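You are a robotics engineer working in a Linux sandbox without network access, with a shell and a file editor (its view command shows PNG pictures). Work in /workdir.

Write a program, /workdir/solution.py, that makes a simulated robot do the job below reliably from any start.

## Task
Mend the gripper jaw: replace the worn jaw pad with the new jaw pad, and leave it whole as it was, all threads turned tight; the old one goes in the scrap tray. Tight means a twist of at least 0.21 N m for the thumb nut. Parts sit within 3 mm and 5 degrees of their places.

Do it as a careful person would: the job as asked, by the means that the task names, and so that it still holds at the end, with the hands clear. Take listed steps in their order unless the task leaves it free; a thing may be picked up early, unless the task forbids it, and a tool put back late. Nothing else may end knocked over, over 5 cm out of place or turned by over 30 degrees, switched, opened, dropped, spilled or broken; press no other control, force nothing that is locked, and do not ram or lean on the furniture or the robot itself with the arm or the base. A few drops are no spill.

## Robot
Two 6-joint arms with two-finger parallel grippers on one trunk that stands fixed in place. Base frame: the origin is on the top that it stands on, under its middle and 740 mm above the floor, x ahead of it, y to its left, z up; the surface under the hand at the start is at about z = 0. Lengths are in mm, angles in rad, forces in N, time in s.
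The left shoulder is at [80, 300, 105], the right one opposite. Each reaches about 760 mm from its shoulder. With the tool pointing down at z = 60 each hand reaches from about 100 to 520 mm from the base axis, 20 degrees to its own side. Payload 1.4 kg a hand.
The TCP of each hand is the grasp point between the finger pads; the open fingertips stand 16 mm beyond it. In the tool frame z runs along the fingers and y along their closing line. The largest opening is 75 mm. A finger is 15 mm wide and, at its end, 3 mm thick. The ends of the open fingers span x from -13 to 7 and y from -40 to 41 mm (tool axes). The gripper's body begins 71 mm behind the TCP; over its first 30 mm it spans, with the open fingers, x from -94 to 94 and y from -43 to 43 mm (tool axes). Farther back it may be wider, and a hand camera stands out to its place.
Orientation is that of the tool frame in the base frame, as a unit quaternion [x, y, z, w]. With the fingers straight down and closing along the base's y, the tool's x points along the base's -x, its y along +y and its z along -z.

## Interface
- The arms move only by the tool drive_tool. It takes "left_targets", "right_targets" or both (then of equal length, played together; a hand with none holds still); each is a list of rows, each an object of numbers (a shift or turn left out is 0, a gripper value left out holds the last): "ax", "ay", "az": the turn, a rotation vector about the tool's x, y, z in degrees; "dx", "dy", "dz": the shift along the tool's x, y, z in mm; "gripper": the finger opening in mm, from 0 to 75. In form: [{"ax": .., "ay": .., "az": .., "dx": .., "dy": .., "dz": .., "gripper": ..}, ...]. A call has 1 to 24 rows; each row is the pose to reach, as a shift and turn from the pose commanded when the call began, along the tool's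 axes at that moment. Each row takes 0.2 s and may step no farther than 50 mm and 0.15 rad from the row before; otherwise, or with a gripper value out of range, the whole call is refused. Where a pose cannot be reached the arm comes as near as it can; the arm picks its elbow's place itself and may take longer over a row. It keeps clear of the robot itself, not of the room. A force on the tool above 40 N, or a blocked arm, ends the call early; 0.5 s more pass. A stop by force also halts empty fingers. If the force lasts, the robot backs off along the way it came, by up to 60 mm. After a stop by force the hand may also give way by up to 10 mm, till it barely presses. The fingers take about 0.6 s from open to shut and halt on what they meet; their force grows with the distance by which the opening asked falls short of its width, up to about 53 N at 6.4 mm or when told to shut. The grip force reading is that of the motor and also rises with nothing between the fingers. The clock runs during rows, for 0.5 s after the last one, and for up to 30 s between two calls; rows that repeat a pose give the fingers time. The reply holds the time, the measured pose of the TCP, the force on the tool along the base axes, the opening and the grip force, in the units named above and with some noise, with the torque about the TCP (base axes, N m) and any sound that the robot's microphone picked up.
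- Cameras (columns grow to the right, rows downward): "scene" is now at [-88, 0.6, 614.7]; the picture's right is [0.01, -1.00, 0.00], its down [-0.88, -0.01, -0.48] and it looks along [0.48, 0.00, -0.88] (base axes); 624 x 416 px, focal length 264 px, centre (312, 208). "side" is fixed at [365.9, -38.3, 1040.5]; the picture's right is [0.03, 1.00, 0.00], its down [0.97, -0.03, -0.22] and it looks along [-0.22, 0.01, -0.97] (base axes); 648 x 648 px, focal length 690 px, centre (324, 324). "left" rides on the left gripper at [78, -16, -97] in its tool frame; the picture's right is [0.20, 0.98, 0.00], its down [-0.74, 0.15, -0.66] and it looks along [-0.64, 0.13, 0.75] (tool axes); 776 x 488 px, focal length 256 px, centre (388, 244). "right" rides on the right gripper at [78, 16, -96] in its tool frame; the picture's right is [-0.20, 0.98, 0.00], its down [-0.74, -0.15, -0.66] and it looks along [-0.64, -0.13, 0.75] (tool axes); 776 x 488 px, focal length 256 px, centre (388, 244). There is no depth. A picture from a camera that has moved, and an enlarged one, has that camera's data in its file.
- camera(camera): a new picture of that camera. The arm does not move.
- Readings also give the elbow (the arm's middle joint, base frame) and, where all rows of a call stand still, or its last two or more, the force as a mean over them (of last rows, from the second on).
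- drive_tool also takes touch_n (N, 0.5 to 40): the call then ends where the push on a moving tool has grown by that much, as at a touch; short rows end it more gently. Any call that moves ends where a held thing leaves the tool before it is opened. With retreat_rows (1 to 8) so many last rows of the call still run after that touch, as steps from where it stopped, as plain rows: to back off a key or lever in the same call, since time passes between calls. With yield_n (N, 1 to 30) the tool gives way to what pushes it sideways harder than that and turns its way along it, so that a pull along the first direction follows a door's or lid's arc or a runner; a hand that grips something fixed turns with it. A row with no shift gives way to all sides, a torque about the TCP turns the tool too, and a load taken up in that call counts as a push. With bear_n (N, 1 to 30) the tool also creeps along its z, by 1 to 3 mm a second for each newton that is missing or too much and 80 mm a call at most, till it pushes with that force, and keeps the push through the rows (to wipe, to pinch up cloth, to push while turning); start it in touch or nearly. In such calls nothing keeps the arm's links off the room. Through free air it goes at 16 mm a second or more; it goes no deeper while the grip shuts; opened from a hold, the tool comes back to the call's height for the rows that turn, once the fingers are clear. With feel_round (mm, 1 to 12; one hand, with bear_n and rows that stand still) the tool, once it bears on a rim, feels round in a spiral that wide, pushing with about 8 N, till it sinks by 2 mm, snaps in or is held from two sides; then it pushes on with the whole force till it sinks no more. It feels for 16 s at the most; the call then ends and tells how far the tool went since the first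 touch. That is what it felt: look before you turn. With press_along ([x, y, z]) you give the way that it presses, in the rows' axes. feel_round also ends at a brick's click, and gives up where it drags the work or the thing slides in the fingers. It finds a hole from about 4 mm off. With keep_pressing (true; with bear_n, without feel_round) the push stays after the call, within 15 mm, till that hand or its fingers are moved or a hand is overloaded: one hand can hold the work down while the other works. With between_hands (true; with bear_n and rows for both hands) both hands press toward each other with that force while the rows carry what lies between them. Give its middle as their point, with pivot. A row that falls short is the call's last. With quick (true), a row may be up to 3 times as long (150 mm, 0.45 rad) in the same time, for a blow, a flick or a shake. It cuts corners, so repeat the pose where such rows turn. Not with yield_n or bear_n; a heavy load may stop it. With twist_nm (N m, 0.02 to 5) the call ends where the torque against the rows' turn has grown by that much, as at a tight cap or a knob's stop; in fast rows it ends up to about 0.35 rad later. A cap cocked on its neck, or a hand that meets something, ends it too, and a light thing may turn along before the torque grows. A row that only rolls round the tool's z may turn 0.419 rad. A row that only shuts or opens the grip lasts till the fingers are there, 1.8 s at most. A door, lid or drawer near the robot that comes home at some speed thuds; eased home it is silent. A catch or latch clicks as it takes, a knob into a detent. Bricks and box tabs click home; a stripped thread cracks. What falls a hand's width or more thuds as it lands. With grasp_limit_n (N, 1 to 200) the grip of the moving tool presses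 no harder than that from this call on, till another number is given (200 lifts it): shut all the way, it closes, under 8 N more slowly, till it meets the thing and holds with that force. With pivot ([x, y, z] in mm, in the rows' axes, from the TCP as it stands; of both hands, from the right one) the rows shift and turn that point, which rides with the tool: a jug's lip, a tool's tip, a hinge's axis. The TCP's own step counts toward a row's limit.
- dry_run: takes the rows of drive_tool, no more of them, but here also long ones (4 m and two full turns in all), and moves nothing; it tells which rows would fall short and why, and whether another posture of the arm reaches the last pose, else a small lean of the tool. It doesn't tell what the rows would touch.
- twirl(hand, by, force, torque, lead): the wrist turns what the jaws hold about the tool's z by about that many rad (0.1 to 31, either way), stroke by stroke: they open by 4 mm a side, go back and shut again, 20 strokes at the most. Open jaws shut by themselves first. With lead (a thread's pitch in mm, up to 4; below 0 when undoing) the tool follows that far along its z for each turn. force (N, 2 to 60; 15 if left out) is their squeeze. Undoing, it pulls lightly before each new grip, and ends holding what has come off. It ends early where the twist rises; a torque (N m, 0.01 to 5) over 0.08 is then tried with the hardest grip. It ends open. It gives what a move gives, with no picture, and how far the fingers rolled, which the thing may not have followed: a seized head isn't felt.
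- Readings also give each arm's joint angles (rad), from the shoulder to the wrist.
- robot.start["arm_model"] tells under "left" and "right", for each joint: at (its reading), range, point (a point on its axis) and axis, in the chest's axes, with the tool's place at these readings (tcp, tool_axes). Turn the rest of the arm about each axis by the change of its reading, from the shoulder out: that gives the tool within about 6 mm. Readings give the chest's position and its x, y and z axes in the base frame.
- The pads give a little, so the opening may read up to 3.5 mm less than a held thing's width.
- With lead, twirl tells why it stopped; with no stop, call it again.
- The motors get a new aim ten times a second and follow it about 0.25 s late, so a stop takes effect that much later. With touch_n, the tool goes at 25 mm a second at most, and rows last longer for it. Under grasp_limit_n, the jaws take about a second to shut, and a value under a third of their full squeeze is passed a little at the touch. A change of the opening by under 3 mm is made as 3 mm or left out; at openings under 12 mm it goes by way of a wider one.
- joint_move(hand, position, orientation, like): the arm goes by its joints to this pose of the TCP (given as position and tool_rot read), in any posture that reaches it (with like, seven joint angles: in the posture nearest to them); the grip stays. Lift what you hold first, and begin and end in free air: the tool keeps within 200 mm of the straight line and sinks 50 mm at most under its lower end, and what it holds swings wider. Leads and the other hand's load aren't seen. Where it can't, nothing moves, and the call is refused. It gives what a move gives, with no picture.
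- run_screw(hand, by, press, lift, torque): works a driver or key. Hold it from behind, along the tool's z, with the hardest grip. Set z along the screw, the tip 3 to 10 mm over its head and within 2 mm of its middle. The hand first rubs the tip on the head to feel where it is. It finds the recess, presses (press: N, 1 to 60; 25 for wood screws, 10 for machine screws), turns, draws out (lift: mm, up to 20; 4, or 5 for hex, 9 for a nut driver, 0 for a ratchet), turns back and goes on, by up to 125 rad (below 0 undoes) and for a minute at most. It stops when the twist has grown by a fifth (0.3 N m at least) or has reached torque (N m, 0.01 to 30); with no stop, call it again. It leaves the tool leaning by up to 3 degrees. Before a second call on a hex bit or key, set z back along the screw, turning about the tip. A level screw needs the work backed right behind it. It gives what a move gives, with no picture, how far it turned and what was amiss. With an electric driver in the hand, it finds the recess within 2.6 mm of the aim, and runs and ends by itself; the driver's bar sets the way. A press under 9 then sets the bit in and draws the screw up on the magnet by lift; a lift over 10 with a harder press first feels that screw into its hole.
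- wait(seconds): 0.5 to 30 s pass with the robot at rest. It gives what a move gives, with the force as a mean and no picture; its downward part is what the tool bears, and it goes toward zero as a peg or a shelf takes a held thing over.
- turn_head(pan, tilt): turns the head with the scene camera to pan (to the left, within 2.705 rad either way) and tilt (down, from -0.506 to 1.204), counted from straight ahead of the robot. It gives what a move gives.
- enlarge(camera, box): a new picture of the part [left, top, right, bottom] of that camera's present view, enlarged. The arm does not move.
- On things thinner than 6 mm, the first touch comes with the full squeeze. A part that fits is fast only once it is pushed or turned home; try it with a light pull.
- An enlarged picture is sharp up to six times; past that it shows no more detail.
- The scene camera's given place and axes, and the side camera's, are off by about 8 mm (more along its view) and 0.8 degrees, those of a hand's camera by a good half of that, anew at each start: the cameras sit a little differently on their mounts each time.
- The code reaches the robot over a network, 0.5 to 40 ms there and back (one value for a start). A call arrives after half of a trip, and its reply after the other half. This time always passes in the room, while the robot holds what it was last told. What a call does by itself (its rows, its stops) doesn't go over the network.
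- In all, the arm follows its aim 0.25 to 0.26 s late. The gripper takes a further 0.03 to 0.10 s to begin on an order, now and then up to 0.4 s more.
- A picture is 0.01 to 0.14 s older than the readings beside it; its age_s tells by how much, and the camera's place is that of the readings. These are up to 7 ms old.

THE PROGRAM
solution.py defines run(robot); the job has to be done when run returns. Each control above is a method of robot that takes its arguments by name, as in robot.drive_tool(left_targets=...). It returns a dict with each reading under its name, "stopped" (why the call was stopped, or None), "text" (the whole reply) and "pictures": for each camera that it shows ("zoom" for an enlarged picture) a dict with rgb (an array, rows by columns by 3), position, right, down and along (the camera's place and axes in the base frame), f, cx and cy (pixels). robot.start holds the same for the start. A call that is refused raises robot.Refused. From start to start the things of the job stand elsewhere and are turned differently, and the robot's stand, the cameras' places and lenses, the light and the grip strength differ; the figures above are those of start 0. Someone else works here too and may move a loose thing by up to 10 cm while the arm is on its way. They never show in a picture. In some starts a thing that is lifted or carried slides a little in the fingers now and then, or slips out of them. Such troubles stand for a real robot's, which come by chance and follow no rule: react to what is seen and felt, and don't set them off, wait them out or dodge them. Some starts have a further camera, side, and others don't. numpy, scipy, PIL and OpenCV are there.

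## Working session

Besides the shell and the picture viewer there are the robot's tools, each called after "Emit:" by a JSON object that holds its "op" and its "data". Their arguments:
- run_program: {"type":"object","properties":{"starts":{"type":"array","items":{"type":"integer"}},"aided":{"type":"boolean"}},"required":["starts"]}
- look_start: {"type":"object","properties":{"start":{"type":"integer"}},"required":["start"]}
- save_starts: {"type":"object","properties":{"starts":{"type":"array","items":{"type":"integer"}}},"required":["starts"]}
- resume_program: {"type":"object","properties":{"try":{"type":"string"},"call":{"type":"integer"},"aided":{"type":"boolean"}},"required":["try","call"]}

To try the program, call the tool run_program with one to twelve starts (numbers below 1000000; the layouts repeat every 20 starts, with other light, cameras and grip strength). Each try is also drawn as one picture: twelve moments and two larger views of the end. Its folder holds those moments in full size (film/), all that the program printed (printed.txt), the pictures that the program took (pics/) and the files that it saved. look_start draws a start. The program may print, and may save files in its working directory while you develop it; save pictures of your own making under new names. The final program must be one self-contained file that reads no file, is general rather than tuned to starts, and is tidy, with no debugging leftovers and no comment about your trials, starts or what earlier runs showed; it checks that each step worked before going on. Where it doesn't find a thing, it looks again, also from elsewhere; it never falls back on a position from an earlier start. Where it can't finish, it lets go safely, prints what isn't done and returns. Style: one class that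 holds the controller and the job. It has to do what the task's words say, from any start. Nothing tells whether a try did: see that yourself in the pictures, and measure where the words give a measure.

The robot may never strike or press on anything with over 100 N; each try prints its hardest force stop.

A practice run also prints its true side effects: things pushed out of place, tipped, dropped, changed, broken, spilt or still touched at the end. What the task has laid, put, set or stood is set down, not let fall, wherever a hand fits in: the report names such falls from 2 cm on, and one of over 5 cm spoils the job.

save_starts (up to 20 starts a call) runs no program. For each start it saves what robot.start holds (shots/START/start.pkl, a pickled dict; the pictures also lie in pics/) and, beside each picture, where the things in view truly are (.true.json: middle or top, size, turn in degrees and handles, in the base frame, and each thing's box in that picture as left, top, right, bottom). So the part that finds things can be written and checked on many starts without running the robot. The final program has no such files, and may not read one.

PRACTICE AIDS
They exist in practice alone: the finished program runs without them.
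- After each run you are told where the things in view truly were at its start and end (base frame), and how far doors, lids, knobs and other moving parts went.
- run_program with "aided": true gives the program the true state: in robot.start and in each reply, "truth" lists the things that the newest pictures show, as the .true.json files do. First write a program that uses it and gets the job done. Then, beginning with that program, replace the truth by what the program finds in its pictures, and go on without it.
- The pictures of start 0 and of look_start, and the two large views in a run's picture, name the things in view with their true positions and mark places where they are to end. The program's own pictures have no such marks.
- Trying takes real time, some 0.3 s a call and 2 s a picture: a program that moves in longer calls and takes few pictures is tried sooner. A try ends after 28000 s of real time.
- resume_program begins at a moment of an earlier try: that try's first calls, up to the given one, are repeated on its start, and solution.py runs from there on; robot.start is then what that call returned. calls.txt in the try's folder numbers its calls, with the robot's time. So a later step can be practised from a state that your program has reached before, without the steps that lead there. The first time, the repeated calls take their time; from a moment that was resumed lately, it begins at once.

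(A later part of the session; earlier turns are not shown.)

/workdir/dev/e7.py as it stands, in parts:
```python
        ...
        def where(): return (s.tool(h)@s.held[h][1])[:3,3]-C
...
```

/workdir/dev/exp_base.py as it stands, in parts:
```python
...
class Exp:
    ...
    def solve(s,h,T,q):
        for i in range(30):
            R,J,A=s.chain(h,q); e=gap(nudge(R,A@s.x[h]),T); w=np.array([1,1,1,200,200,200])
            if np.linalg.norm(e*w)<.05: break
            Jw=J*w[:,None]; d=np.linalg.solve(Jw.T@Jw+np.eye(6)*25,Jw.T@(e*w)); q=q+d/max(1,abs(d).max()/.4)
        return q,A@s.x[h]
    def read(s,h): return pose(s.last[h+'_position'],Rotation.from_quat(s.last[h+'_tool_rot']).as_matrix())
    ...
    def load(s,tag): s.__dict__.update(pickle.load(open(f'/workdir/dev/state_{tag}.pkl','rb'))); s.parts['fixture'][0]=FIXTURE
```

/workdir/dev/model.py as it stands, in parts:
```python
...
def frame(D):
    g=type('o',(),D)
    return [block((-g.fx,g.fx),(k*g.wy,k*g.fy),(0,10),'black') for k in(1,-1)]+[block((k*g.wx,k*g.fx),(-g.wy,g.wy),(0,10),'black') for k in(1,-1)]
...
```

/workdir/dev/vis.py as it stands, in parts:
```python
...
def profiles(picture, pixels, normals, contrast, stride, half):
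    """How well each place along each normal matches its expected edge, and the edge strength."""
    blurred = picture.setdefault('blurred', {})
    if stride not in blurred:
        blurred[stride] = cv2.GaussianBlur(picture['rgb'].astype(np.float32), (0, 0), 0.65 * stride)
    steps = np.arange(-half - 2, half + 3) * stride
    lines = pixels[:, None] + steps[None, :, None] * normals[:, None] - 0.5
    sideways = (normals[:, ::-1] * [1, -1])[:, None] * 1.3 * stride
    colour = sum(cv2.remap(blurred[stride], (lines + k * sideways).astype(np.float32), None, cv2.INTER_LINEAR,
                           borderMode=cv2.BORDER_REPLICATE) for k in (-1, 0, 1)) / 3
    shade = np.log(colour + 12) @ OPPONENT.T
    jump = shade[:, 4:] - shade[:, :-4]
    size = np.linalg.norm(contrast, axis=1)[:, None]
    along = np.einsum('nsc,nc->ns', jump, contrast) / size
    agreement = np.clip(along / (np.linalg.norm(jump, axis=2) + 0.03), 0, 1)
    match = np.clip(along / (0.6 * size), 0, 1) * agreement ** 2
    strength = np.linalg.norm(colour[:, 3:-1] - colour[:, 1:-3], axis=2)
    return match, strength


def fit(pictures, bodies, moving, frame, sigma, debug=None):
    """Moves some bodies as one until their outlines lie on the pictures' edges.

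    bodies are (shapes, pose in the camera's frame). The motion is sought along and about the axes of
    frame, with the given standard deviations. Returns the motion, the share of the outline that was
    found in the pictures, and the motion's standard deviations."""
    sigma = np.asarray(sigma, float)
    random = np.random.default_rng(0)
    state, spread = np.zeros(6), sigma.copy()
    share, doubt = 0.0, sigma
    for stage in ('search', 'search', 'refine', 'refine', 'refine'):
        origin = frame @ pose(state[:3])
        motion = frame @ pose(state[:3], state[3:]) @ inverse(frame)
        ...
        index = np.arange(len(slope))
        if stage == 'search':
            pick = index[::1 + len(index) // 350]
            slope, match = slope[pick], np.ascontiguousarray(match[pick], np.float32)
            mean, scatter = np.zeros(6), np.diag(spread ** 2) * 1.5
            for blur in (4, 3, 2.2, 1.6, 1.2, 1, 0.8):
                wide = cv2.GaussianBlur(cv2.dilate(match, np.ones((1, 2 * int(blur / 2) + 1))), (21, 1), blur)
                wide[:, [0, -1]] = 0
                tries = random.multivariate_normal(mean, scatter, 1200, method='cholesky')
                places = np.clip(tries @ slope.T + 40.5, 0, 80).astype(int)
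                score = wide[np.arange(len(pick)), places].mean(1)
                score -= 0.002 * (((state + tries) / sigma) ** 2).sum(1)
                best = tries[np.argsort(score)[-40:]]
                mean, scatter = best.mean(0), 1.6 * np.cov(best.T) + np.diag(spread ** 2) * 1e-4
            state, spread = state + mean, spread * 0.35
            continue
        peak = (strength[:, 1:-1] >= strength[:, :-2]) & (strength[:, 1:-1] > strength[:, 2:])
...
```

View /tmp/a.png

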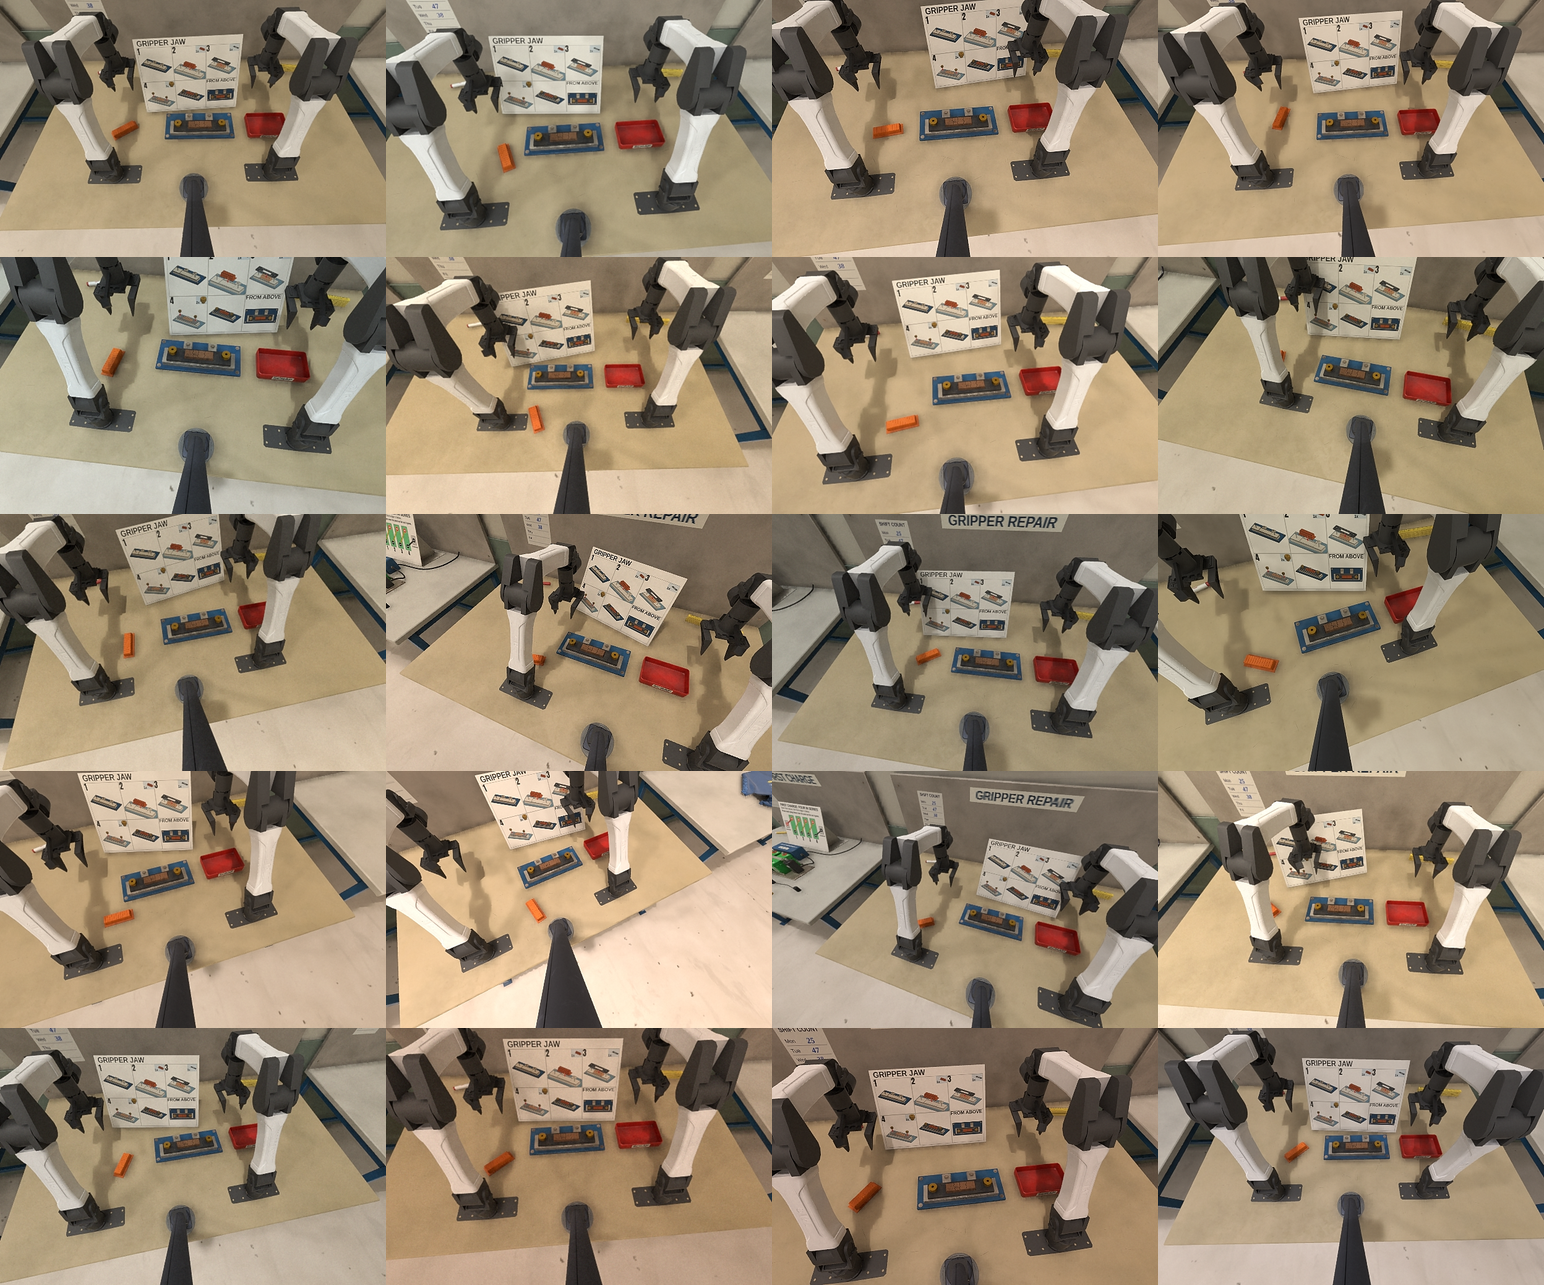

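```bash
mkdir -p /workdir/dev/src; cd /workdir/dev/src; cat > a_geometry.py <<'E'
"""Replaces the worn pad of a gripper jaw.

Every thing is a set of convex solids whose outlines are fitted to the pictures. The fixture is the
reference: each look at it corrects a Kalman filter of the errors in the arm's readings."""
import cv2
import numpy as np
from scipy.spatial import ConvexHull
from scipy.spatial.transform import Rotation

# Rough colours of the materials, compared as brightness, red-green and yellow-blue on a log scale.
PAINTS = dict(table=(175, 150, 110), blue=(28, 72, 115), steel=(150, 140, 125), black=(52, 50, 48),
              brass=(135, 100, 20), orange=(185, 80, 25), brown=(105, 66, 42), red=(150, 25, 20),
              finger=(42, 40, 38))
PAINT = {name: i for i, name in enumerate(PAINTS)}
OPPONENT = np.array([[1 / 3, 1 / 3, 1 / 3], [1.6, -1.6, 0], [0.8, 0.8, -1.6]], np.float32)
SHADES = np.log(np.array(list(PAINTS.values())) + 12.0) @ OPPONENT.T


def pose(position=(0, 0, 0), turn=(0, 0, 0)):
    """A 4 x 4 pose from a position and a rotation vector or matrix."""
    out = np.eye(4)
    turn = np.asarray(turn, float)
    out[:3, :3] = turn if turn.ndim == 2 else Rotation.from_rotvec(turn).as_matrix()
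    out[:3, 3] = position
    return out


def inverse(a):
    return pose(-a[:3, :3].T @ a[:3, 3], a[:3, :3].T)


def carry(a, points):
    return np.asarray(points, float) @ a[:3, :3].T + a[:3, 3]


def rotvec(a):
    return Rotation.from_matrix(a[:3, :3]).as_rotvec()


def gap(a, b):
    """The shift and turn, in base axes, that lead from pose a to pose b."""
    return np.r_[b[:3, 3] - a[:3, 3], rotvec(b[:3, :3] @ a[:3, :3].T)]


def nudge(a, step):
    return pose(a[:3, 3] + step[:3], pose(turn=step[3:])[:3, :3] @ a[:3, :3])


def raised(a, by):
    return pose((0, 0, by)) @ a


def spin(degrees):
    return pose(turn=(0, 0, np.radians(degrees)))


def heading(a):
    """The direction of a pose's x axis, seen from above, in degrees."""
    return np.degrees(np.arctan2(a[1, 0], a[0, 0]))


def tilt(a):
    return np.degrees(np.arccos(np.clip(a[2, 2], -1, 1)))


def wrap(degrees):
    return (degrees + 180) % 360 - 180


def downward(position, yaw, lean=0):
    """A tool pose with the fingers down, the camera toward yaw and the hand leaning that way."""
    return pose(position) @ spin(yaw) @ pose(turn=(np.pi, 0, 0)) @ pose(turn=(0, -np.radians(lean), 0))


def solid(points, paint, traced=True):
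    """A convex solid; one that is not traced only hides what lies behind it."""
    points = np.asarray(points, float)
    hull = ConvexHull(points)
    edges = [(*sorted(set(hull.simplices[i]) & set(hull.simplices[j])), i, j)
             for i, near in enumerate(hull.neighbors) for j in near
             if i < j and hull.equations[i, :3] @ hull.equations[j, :3] < 1 - 1e-9]
    edges = np.array(edges)
    middle = (points.min(0) + points.max(0)) / 2
    return dict(points=points, planes=np.unique(hull.equations.round(7), axis=0), ends=edges[:, :2],
                faces=hull.equations[edges[:, 2:]], paint=PAINT[paint], traced=traced,
                middle=middle, radius=np.linalg.norm(points - middle, axis=1).max())


def block(x, y, z, paint, bevel=0.0, traced=True):
    """A box between the given limits, with its edges bevelled."""
    corners = np.array([(a, b, c) for a in x for b in y for c in z], float)
    if bevel:
        inward = np.sign(corners.mean(0) - corners) * bevel
        corners = np.vstack([corners + inward * keep for keep in 1 - np.eye(3)])
    return solid(corners, paint, traced)


def drum(x, y, radius, z, paint, traced=True):
    angles = np.arange(28) * 2 * np.pi / 28
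    return solid([(x + radius * np.cos(a), y + radius * np.sin(a), h) for a in angles for h in z],
                 paint, traced)


def finger_shapes(opening):
    tip = np.array([[5.4, 0, 16], [-4.5, 0, 16], [6.3, 2.5, 16.2]])
    knee = np.array([[-15.2, -0.1, 4.5], [6.3, 8, -14.8], [6, -0.2, 7.7]])
    root = np.array([[-62.6, 2.8, -49.7], [7.6, 24.2, -55], [-1.3, 2, -55]])
    shapes = [block((-100, 12), (-75, 75), (-110, -54), 'finger', traced=False)]
    for side in (1, -1):
        for points in (np.vstack([tip, knee]), np.vstack([knee, root])):
            shapes.append(solid((points + [0, opening / 2, 0]) * [1, side, 1], 'finger'))
    shapes += [block((-66, -25), (side * opening / 2 - 28, side * opening / 2 + 28), (-60, -47), 'finger',
                     traced=False) for side in (1, -1)]
    return shapes


E
cat > b_vision.py <<'E'
def project(picture, points):
    """Pixels of points that are given in the camera's frame."""
    return points[..., :2] / points[..., 2:] * picture['f'] + [picture['cx'], picture['cy']]


def rays(picture, pixels):
    flat = (np.asarray(pixels, float) - [picture['cx'], picture['cy']]) / picture['f']
    return np.concatenate([flat, np.ones(flat.shape[:-1] + (1,))], axis=-1)


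def cast(bodies, directions):
    """Depth and paint of what each ray from the camera meets first."""
    depth = np.full(len(directions), np.inf)
    paint = np.zeros(len(directions), int)
    for shapes, at in bodies.values():
        eye = inverse(at)[:3, 3]
        along = directions @ at[:3, :3]
        unit = along / np.linalg.norm(along, axis=1, keepdims=True)
        for shape in shapes:
            to = shape['middle'] - eye
            near = np.flatnonzero(to @ to - (unit @ to) ** 2 < shape['radius'] ** 2)
            if not len(near):
                continue
            slope = along[near] @ shape['planes'][:, :3].T
            slope[slope == 0] = 1e-12
            reach = -(shape['planes'][:, :3] @ eye + shape['planes'][:, 3]) / slope
            enter = np.where(slope < 0, reach, -np.inf).max(1)
            leave = np.where(slope > 0, reach, np.inf).min(1)
            hit = (enter < leave) & (enter > 0) & (enter < depth[near])
            depth[near[hit]], paint[near[hit]] = enter[hit], shape['paint']
    return depth, paint


def outline(picture, bodies, moving, spacing):
    """Points on the visible outlines of the moving bodies, in the camera's frame, with their outward
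    normals in the picture and the colour contrast that is to be expected across them."""
    bodies = {name: (shapes, inverse(picture['pose']) @ at) for name, (shapes, at) in bodies.items()}
    found = [np.zeros((0, 6))]
    for shapes, at in (bodies[name] for name in moving):
        eye = np.append(inverse(at)[:3, 3], 1)
        for shape in shapes:
            front = shape['faces'] @ eye > 0
            ends = shape['ends'][front[:, 0] != front[:, 1]]
            if not shape['traced'] or not len(ends):
                continue
            corners = carry(at, shape['points'])
            a, b = corners[ends[:, 0]], corners[ends[:, 1]]
            length = np.linalg.norm(b - a, axis=1) * picture['f'] / np.maximum((a + b)[:, 2] / 2, 60)
            count = np.ceil(np.clip(length / spacing, 0.5, 150)).astype(int)
            edge = np.repeat(np.arange(len(ends)), count)
            share = (np.arange(len(edge)) - np.repeat(np.cumsum(count) - count, count) + 0.5) / count[edge]
            across = np.cross(a, b)[edge]
            across *= -np.sign(across @ corners.mean(0))[:, None]
            found.append(np.column_stack([a[edge] + (b - a)[edge] * share[:, None], across[:, :2],
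                                          np.full(len(edge), shape['paint'])]))
    found = np.vstack(found)
    found = found[found[:, 2] > 25]
    pixels = project(picture, found[:, :3])
    height, width = picture['rgb'].shape[:2]
    inside = ((pixels > 4) & (pixels < [width - 4, height - 4])).all(1)
    found, pixels = found[inside], pixels[inside]
    normals = found[:, 3:5] / np.linalg.norm(found[:, 3:5], axis=1, keepdims=True)
    depth, paint = (x.reshape(4, -1) for x in cast(bodies, rays(
        picture, np.vstack([pixels + k * normals for k in (-0.05, 0.05, -2.5, 2.5)]))))
    seen = ((depth[0] > found[:, 2] - 3) & (depth[1] > found[:, 2] - 0.5) & (paint[0] == found[:, 5])
            & (paint[0] != paint[1]) & (paint[2] == paint[0]) & (paint[3] == paint[1]))
    contrast = SHADES[paint[1]] - SHADES[paint[0]]
    seen &= np.linalg.norm(contrast, axis=1) > 0.4
    return found[seen, :3], normals[seen], contrast[seen]


def profiles(picture, pixels, normals, contrast, stride, half):
    """How well each place along each normal matches its expected edge, and the edge strength."""
    blurred = picture.setdefault('blurred', {})
    if stride not in blurred:
        blurred[stride] = cv2.GaussianBlur(picture['rgb'].astype(np.float32), (0, 0), 0.65 * stride)
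    steps = np.arange(-half - 2, half + 3) * stride
    lines = pixels[:, None] + steps[None, :, None] * normals[:, None] - 0.5
    sideways = (normals[:, ::-1] * [1, -1])[:, None] * 1.3 * stride
    colour = sum(cv2.remap(blurred[stride], (lines + k * sideways).astype(np.float32), None, cv2.INTER_LINEAR,
                           borderMode=cv2.BORDER_REPLICATE) for k in (-1, 0, 1)) / 3
    shade = np.log(colour + 12) @ OPPONENT.T
    jump = shade[:, 4:] - shade[:, :-4]
    size = np.linalg.norm(contrast, axis=1)[:, None]
    along = np.einsum('nsc,nc->ns', jump, contrast) / size
    agreement = np.clip(along / (np.linalg.norm(jump, axis=2) + 0.03), 0, 1)
    match = np.clip(along / (0.6 * size), 0, 1) * agreement ** 2
    strength = np.linalg.norm(colour[:, 3:-1] - colour[:, 1:-3], axis=2)
    return match, strength


def coarse_step(slope, match, spread, state, sigma):
    """The motion, sought by sampling, that puts most outline points on matching edges."""
    random = np.random.default_rng(0)
    pick = slice(None, None, 1 + len(slope) // 350)
    slope, match = slope[pick], np.ascontiguousarray(match[pick], np.float32)
    mean, scatter = np.zeros(6), np.diag(spread ** 2) * 1.5
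    for blur in (4, 3, 2.2, 1.6, 1.2, 1, 0.8):
        wide = cv2.GaussianBlur(cv2.dilate(match, np.ones((1, 2 * int(blur / 2) + 1))), (21, 1), blur)
        wide[:, [0, -1]] = 0
        tries = random.multivariate_normal(mean, scatter, 1200, method='cholesky')
        places = np.clip(tries @ slope.T + 40.5, 0, 80).astype(int)
        score = wide[np.arange(len(slope)), places].mean(1) - 0.002 * (((state + tries) / sigma) ** 2).sum(1)
        best = tries[np.argsort(score)[-40:]]
        mean, scatter = best.mean(0), 1.6 * np.cov(best.T) + np.diag(spread ** 2) * 1e-4
    return mean


def fine_step(slope, match, strength, state, sigma):
    """A robust least-squares step onto the nearest edges, the share of points that then lie on one,
    and the step's covariance."""
    index = np.arange(len(slope))
    peak = (strength[:, 1:-1] >= strength[:, :-2]) & (strength[:, 1:-1] > strength[:, 2:])
    worth = peak * match[:, 1:-1] * np.sqrt(strength[:, 1:-1]) * np.exp(-np.arange(-5, 6) ** 2 / 40)
    at = worth.argmax(1) + 1
    before, top, after = (strength[index, at + k] for k in (-1, 0, 1))
    offset = at - 6 + np.clip(0.5 * (before - after) / np.minimum(before - 2 * top + after, -1e-6), -1, 1)
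    trust = np.where((worth.max(1) > 0) & (match[index, at] > 0.15), np.minimum(2 * match[index, at], 1), 0)
    step = np.zeros(6)
    for scale in (3, 2, 1.5, 1, 1):
        weight = trust / (1 + ((offset - slope @ step) / scale) ** 2) / 9
        normal = slope.T @ (slope * weight[:, None]) + np.diag(sigma ** -2)
        step = np.linalg.solve(normal, slope.T @ (weight * offset) - state / sigma ** 2)
    found = (trust > 0) & (np.abs(offset - slope @ step) < 2)
    return step, found.sum() / max(len(found), 40), np.linalg.inv(normal)


def fit(pictures, bodies, moving, frame, sigma):
    """Moves some bodies as one until their outlines lie on the pictures' edges.

    The motion is sought along and about the axes of frame, with the given standard deviations. Returns
    the motion, the share of the outline that was found in the pictures, and the motion's covariance."""
    sigma = np.asarray(sigma, float)
    state, spread = np.zeros(6), sigma
    motion, share, doubt = np.eye(4), 0.0, np.diag(sigma ** 2)
    for coarse in (True, True, False, False, False):
        moved = {name: (shapes, motion @ at if name in moving else at) for name, (shapes, at) in bodies.items()}
        rows = []
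        for picture in pictures:
            points, normals, contrast = outline(picture, moved, moving, 8 if coarse else 5)
            if len(points) < 4:
                continue
            axes = inverse(picture['pose']) @ frame @ pose(state[:3])
            pull = np.column_stack([normals, -(normals * points[:, :2]).sum(1) / points[:, 2]])
            pull *= picture['f'] / points[:, 2:]
            slope = np.hstack([pull @ axes[:3, :3], np.cross(points - axes[:3, 3], pull) @ axes[:3, :3]])
            span = 3 * np.percentile(np.linalg.norm(slope * spread, axis=1), 80)
            stride, half = (int(np.clip(np.ceil(span / 40), 1, 8)), 40) if coarse else (1, 6)
            rows.append((slope / stride, *profiles(picture, project(picture, points), normals, contrast,
                                                   stride, half)))
        if not rows:
            return np.eye(4), 0.0, np.diag(sigma ** 2)
        slope, match, strength = (np.vstack(part) for part in zip(*rows))
        if coarse:
            step, spread = coarse_step(slope, match, spread, state, sigma), spread * 0.35
        else:
            step, share, doubt = fine_step(slope, match, strength, state, sigma)
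        state = state + step
        motion = frame @ pose(state[:3], state[3:]) @ inverse(frame)
    return motion, share, doubt


def top_view(picture, height):
    """The work area seen from above, as if all of it lay at this height: its points and their paints."""
    x, y = np.meshgrid(np.arange(-60, 520, GRID), np.arange(-600, 600, GRID), indexing='ij')
    points = np.dstack([x, y, np.full(x.shape, height)])
    ahead = carry(inverse(picture['pose']), points)
    ahead[..., 2] = np.maximum(ahead[..., 2], 1)
    pixels = (project(picture, ahead) - 0.5).astype(np.float32)
    seen = ((pixels >= 0) & (pixels <= np.array(picture['rgb'].shape[1::-1]) - 1)).all(2)
    shade = np.log(cv2.remap(picture['rgb'], pixels, None, cv2.INTER_LINEAR) + 12.0) @ OPPONENT.T
    table = seen & (np.linalg.norm(shade - SHADES[PAINT['table']], axis=2) < 0.7)
    if table.sum() > 500:
        shade += SHADES[PAINT['table']] - np.median(shade[table], axis=0)
    distance = np.linalg.norm((shade[:, :, None] - SHADES[:-1]) * [0.6, 1, 1], axis=3)
    return points, np.where(seen, distance.argmin(2), -1)


def candidates(picture, paint, size, height, allowed, count):
    """The level poses at which a patch of this paint and size best stands out from its surroundings."""
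    points, paints = top_view(picture, height)
    mask = (paints == PAINT[paint]).astype(np.float32)
    reach = int(np.hypot(*size) / 2 / GRID) + 8
    u, v = np.mgrid[-reach:reach + 1, -reach:reach + 1] * GRID
    yaws = np.arange(0, 180, 180 if size[0] == size[1] else 6)
    scores = []
    for c, s in zip(np.cos(np.radians(yaws)), np.sin(np.radians(yaws))):
        beyond = np.maximum(np.abs(c * u + s * v) - size[0] / 2, np.abs(c * v - s * u) - size[1] / 2)
        inside, around = beyond < 0, (beyond > 4) & (beyond < 16)
        scores.append(cv2.filter2D(mask, -1, (inside / inside.sum() - around / around.sum()).astype(np.float32)))
    score, best = np.max(scores, axis=0) * allowed(points), np.argmax(scores, axis=0)
    found = []
    while len(found) < count and score.max() > 0.15:
        peak = np.unravel_index(score.argmax(), score.shape)
        found.append(pose((*points[peak][:2], 0)) @ spin(yaws[best[peak]]))
        score[np.linalg.norm(points - points[peak], axis=2) < max(size) * 0.6] = 0
    return found


E
cat > /workdir/dev/feas.py <<'E'
import json,pickle,sys
exec(open('/workdir/dev/src/a_geometry.py').read())
np.set_printoptions(precision=2, suppress=True, linewidth=170)
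JOINTS=[0,1,3,4,5,6]
M=pickle.load(open('/workdir/shots/0/start.pkl','rb'))['arm_model']
def chain(h,q):
    m=M[h]; T=pose((0,0,105)); pts=[];ax=[]
    for i,v in zip(JOINTS,q):
        a=np.array(m['axis'][i]); a/=np.linalg.norm(a); p=np.array(m['point'][i])
        pts.append(carry(T,p)); ax.append(T[:3,:3]@a); R=pose(turn=a*(v-m['at'][i])); R[:3,3]=p-R[:3,:3]@p; T=T@R
    T=T@pose(m['tcp'],rotvec(np.array(m['tool_axes']).T)); pts=np.array(pts); ax=np.array(ax)
    return T,np.vstack([np.cross(ax,T[:3,3]-pts).T,ax.T]),pts
def ik(h,T):
    base=np.array(M[h]['point'][0][:2]); w=carry(T,(-44,0,-130))[:2]-base
    az=np.degrees(np.arctan2(w[1],w[0])); s=M[h]['axis'][0][2]; s6=np.sign(M[h]['axis'][6][2])
    q=np.array([np.radians(az)*s,.45,1.33,1.38,1.57,np.radians(wrap(heading(T)-az-180))*s6])
    for i in range(40):
        R,J,p=chain(h,q); e=gap(R,T); w=np.array([1,1,1,200,200,200])
        if np.linalg.norm(e*w)<.05: break
        Jw=J*w[:,None]; d=np.linalg.solve(Jw.T@Jw+np.eye(6)*25,Jw.T@(e*w)); q=q+d/max(1,abs(d).max()/.4)
    r=np.array(M[h]['range'])[JOINTS]
    return q,(np.minimum(q-r[:,0],r[:,1]-q) if np.linalg.norm(e*w)<1 else -np.ones(6)),p
if __name__=='__main__':
    for z in (20,60,100,130):
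        for r in (100,130,160,200,250,300,350,400,430,450):
            q,m,p=ik('left',downward((60+r,300,z),180)); print(z,r,q,'%.2f'%m.min(),m.argmin(),p[2])
E
cd /workdir/dev; python feas.py
```

```text
20 100 [-0.   -0.45  2.59  1.    1.57 -0.  ] 0.46 2 [-34.37 299.99 342.97]
20 130 [-0.   -0.3   2.51  0.94  1.57 -0.  ] 0.55 2 [  0.94 299.99 356.91]
20 160 [-0.   -0.17  2.41  0.9   1.57 -0.  ] 0.63 3 [ 34.44 300.   365.07]
20 200 [-0.   -0.01  2.27  0.89  1.57 -0.  ] 0.65 3 [ 76.32 300.   369.  ]
20 250 [-0.    0.17  2.07  0.9   1.57 -0.  ] 0.63 3 [124.56 300.   365.24]
20 300 [-0.    0.35  1.84  0.95  1.57 -0.  ] 0.58 3 [169.51 300.   353.39]
20 350 [-0.    0.53  1.58  1.04  1.57 -0.  ] 0.50 3 [212.52 300.   333.36]
20 400 [-0.    0.73  1.25  1.16  1.57 -0.  ] 0.37 3 [255.26 300.   302.47]
20 430 [-0.    0.87  1.    1.27  1.57 -0.  ] 0.26 3 [282.11 300.   274.89]
20 450 [-0.    1.    0.76  1.38  1.57 -0.  ] 0.16 3 [302.02 300.   247.89]
60 100 [-0.   -0.5   2.45  1.18  1.57 -0.  ] 0.35 3 [-45.57 299.99 337.26]
60 130 [-0.   -0.36  2.38  1.12  1.57 -0.  ] 0.41 3 [-12.91 299.99 352.14]
60 160 [-0.   -0.23  2.29  1.08  1.57 -0.  ] 0.45 3 [ 19.32 300.   361.96]
60 200 [-0.   -0.07  2.16  1.06  1.57 -0.  ] 0.48 3 [ 61.06 300.   368.35]
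60 250 [-0.    0.12  1.96  1.06  1.57 -0.  ] 0.47 3 [110.74 300.   367.23]
60 300 [-0.    0.3   1.74  1.1   1.57 -0.  ] 0.43 3 [158.17 300.   357.19]
60 350 [-0.    0.49  1.47  1.18  1.57 -0.  ] 0.35 3 [204.49 300.   337.84]
60 400 [-0.    0.71  1.12  1.31  1.57 -0.  ] 0.23 3 [251.77 300.   305.52]
60 430 [-0.    0.88  0.83  1.44  1.57 -0.  ] 0.10 3 [283.08 300.   273.73]
60 450 [-0.    1.06  0.48  1.6   1.57 -0.  ] -0.06 3 [310.79 300.   233.24]
100 100 [-0.   -0.51  2.3   1.35  1.57 -0.  ] 0.19 3 [-48.24 299.99 335.79]
100 130 [-0.   -0.38  2.23  1.29  1.57 -0.  ] 0.24 3 [-18.09 299.99 350.13]
100 160 [-0.   -0.26  2.15  1.25  1.57 -0.  ] 0.28 3 [ 12.5  300.   360.25]
100 200 [-0.   -0.1   2.02  1.22  1.57 -0.  ] 0.31 3 [ 53.2  300.   367.66]
100 250 [-0.    0.09  1.83  1.22  1.57 -0.  ] 0.32 3 [103.23 300.   368.  ]
100 300 [-0.    0.28  1.61  1.26  1.57 -0.  ] 0.28 3 [152.4  300.   358.91]
100 350 [-0.    0.48  1.33  1.33  1.57 -0.  ] 0.20 3 [201.72 300.   339.3 ]
100 400 [-0.    0.72  0.94  1.48  1.57 -0.  ] 0.06 3 [254.46 300.   303.18]
100 430 [-0.    0.96  0.52  1.67  1.57 -0.  ] -0.13 3 [295.86 300.   257.03]
100 450 [-0.    0.97  0.53  1.64  1.57 -0.  ] -1.00 0 [322.37 300.   209.74]
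130 100 [-0.   -0.5   2.18  1.46  1.57 -0.  ] 0.07 3 [-46.07 299.99 336.99]
130 130 [-0.   -0.38  2.11  1.41  1.57 -0.  ] 0.13 3 [-17.5  299.99 350.37]
130 160 [-0.   -0.26  2.03  1.37  1.57 -0.  ] 0.16 3 [ 11.92 300.   360.1 ]
130 200 [-0.   -0.11  1.91  1.34  1.57 -0.  ] 0.19 3 [ 51.73 300.   367.51]
130 250 [-0.    0.08  1.72  1.34  1.57 -0.  ] 0.20 3 [101.73 300.   368.13]
130 300 [-0.    0.28  1.49  1.38  1.57 -0.  ] 0.16 3 [151.92 300.   359.04]
130 350 [-0.    0.49  1.2   1.46  1.57 -0.  ] 0.08 3 [203.76 300.   338.23]
130 400 [-0.    0.77  0.74  1.63  1.57 -0.  ] -0.10 3 [263.18 300.   295.15]
130 430 [-0.    0.95  0.43  1.76  1.57 -0.  ] -1.00 0 [320.4  300.   214.18]
130 450 [-0.    0.92  0.53  1.69  1.57 -0.  ] -1.00 0 [316.74 300.   221.9 ]
```

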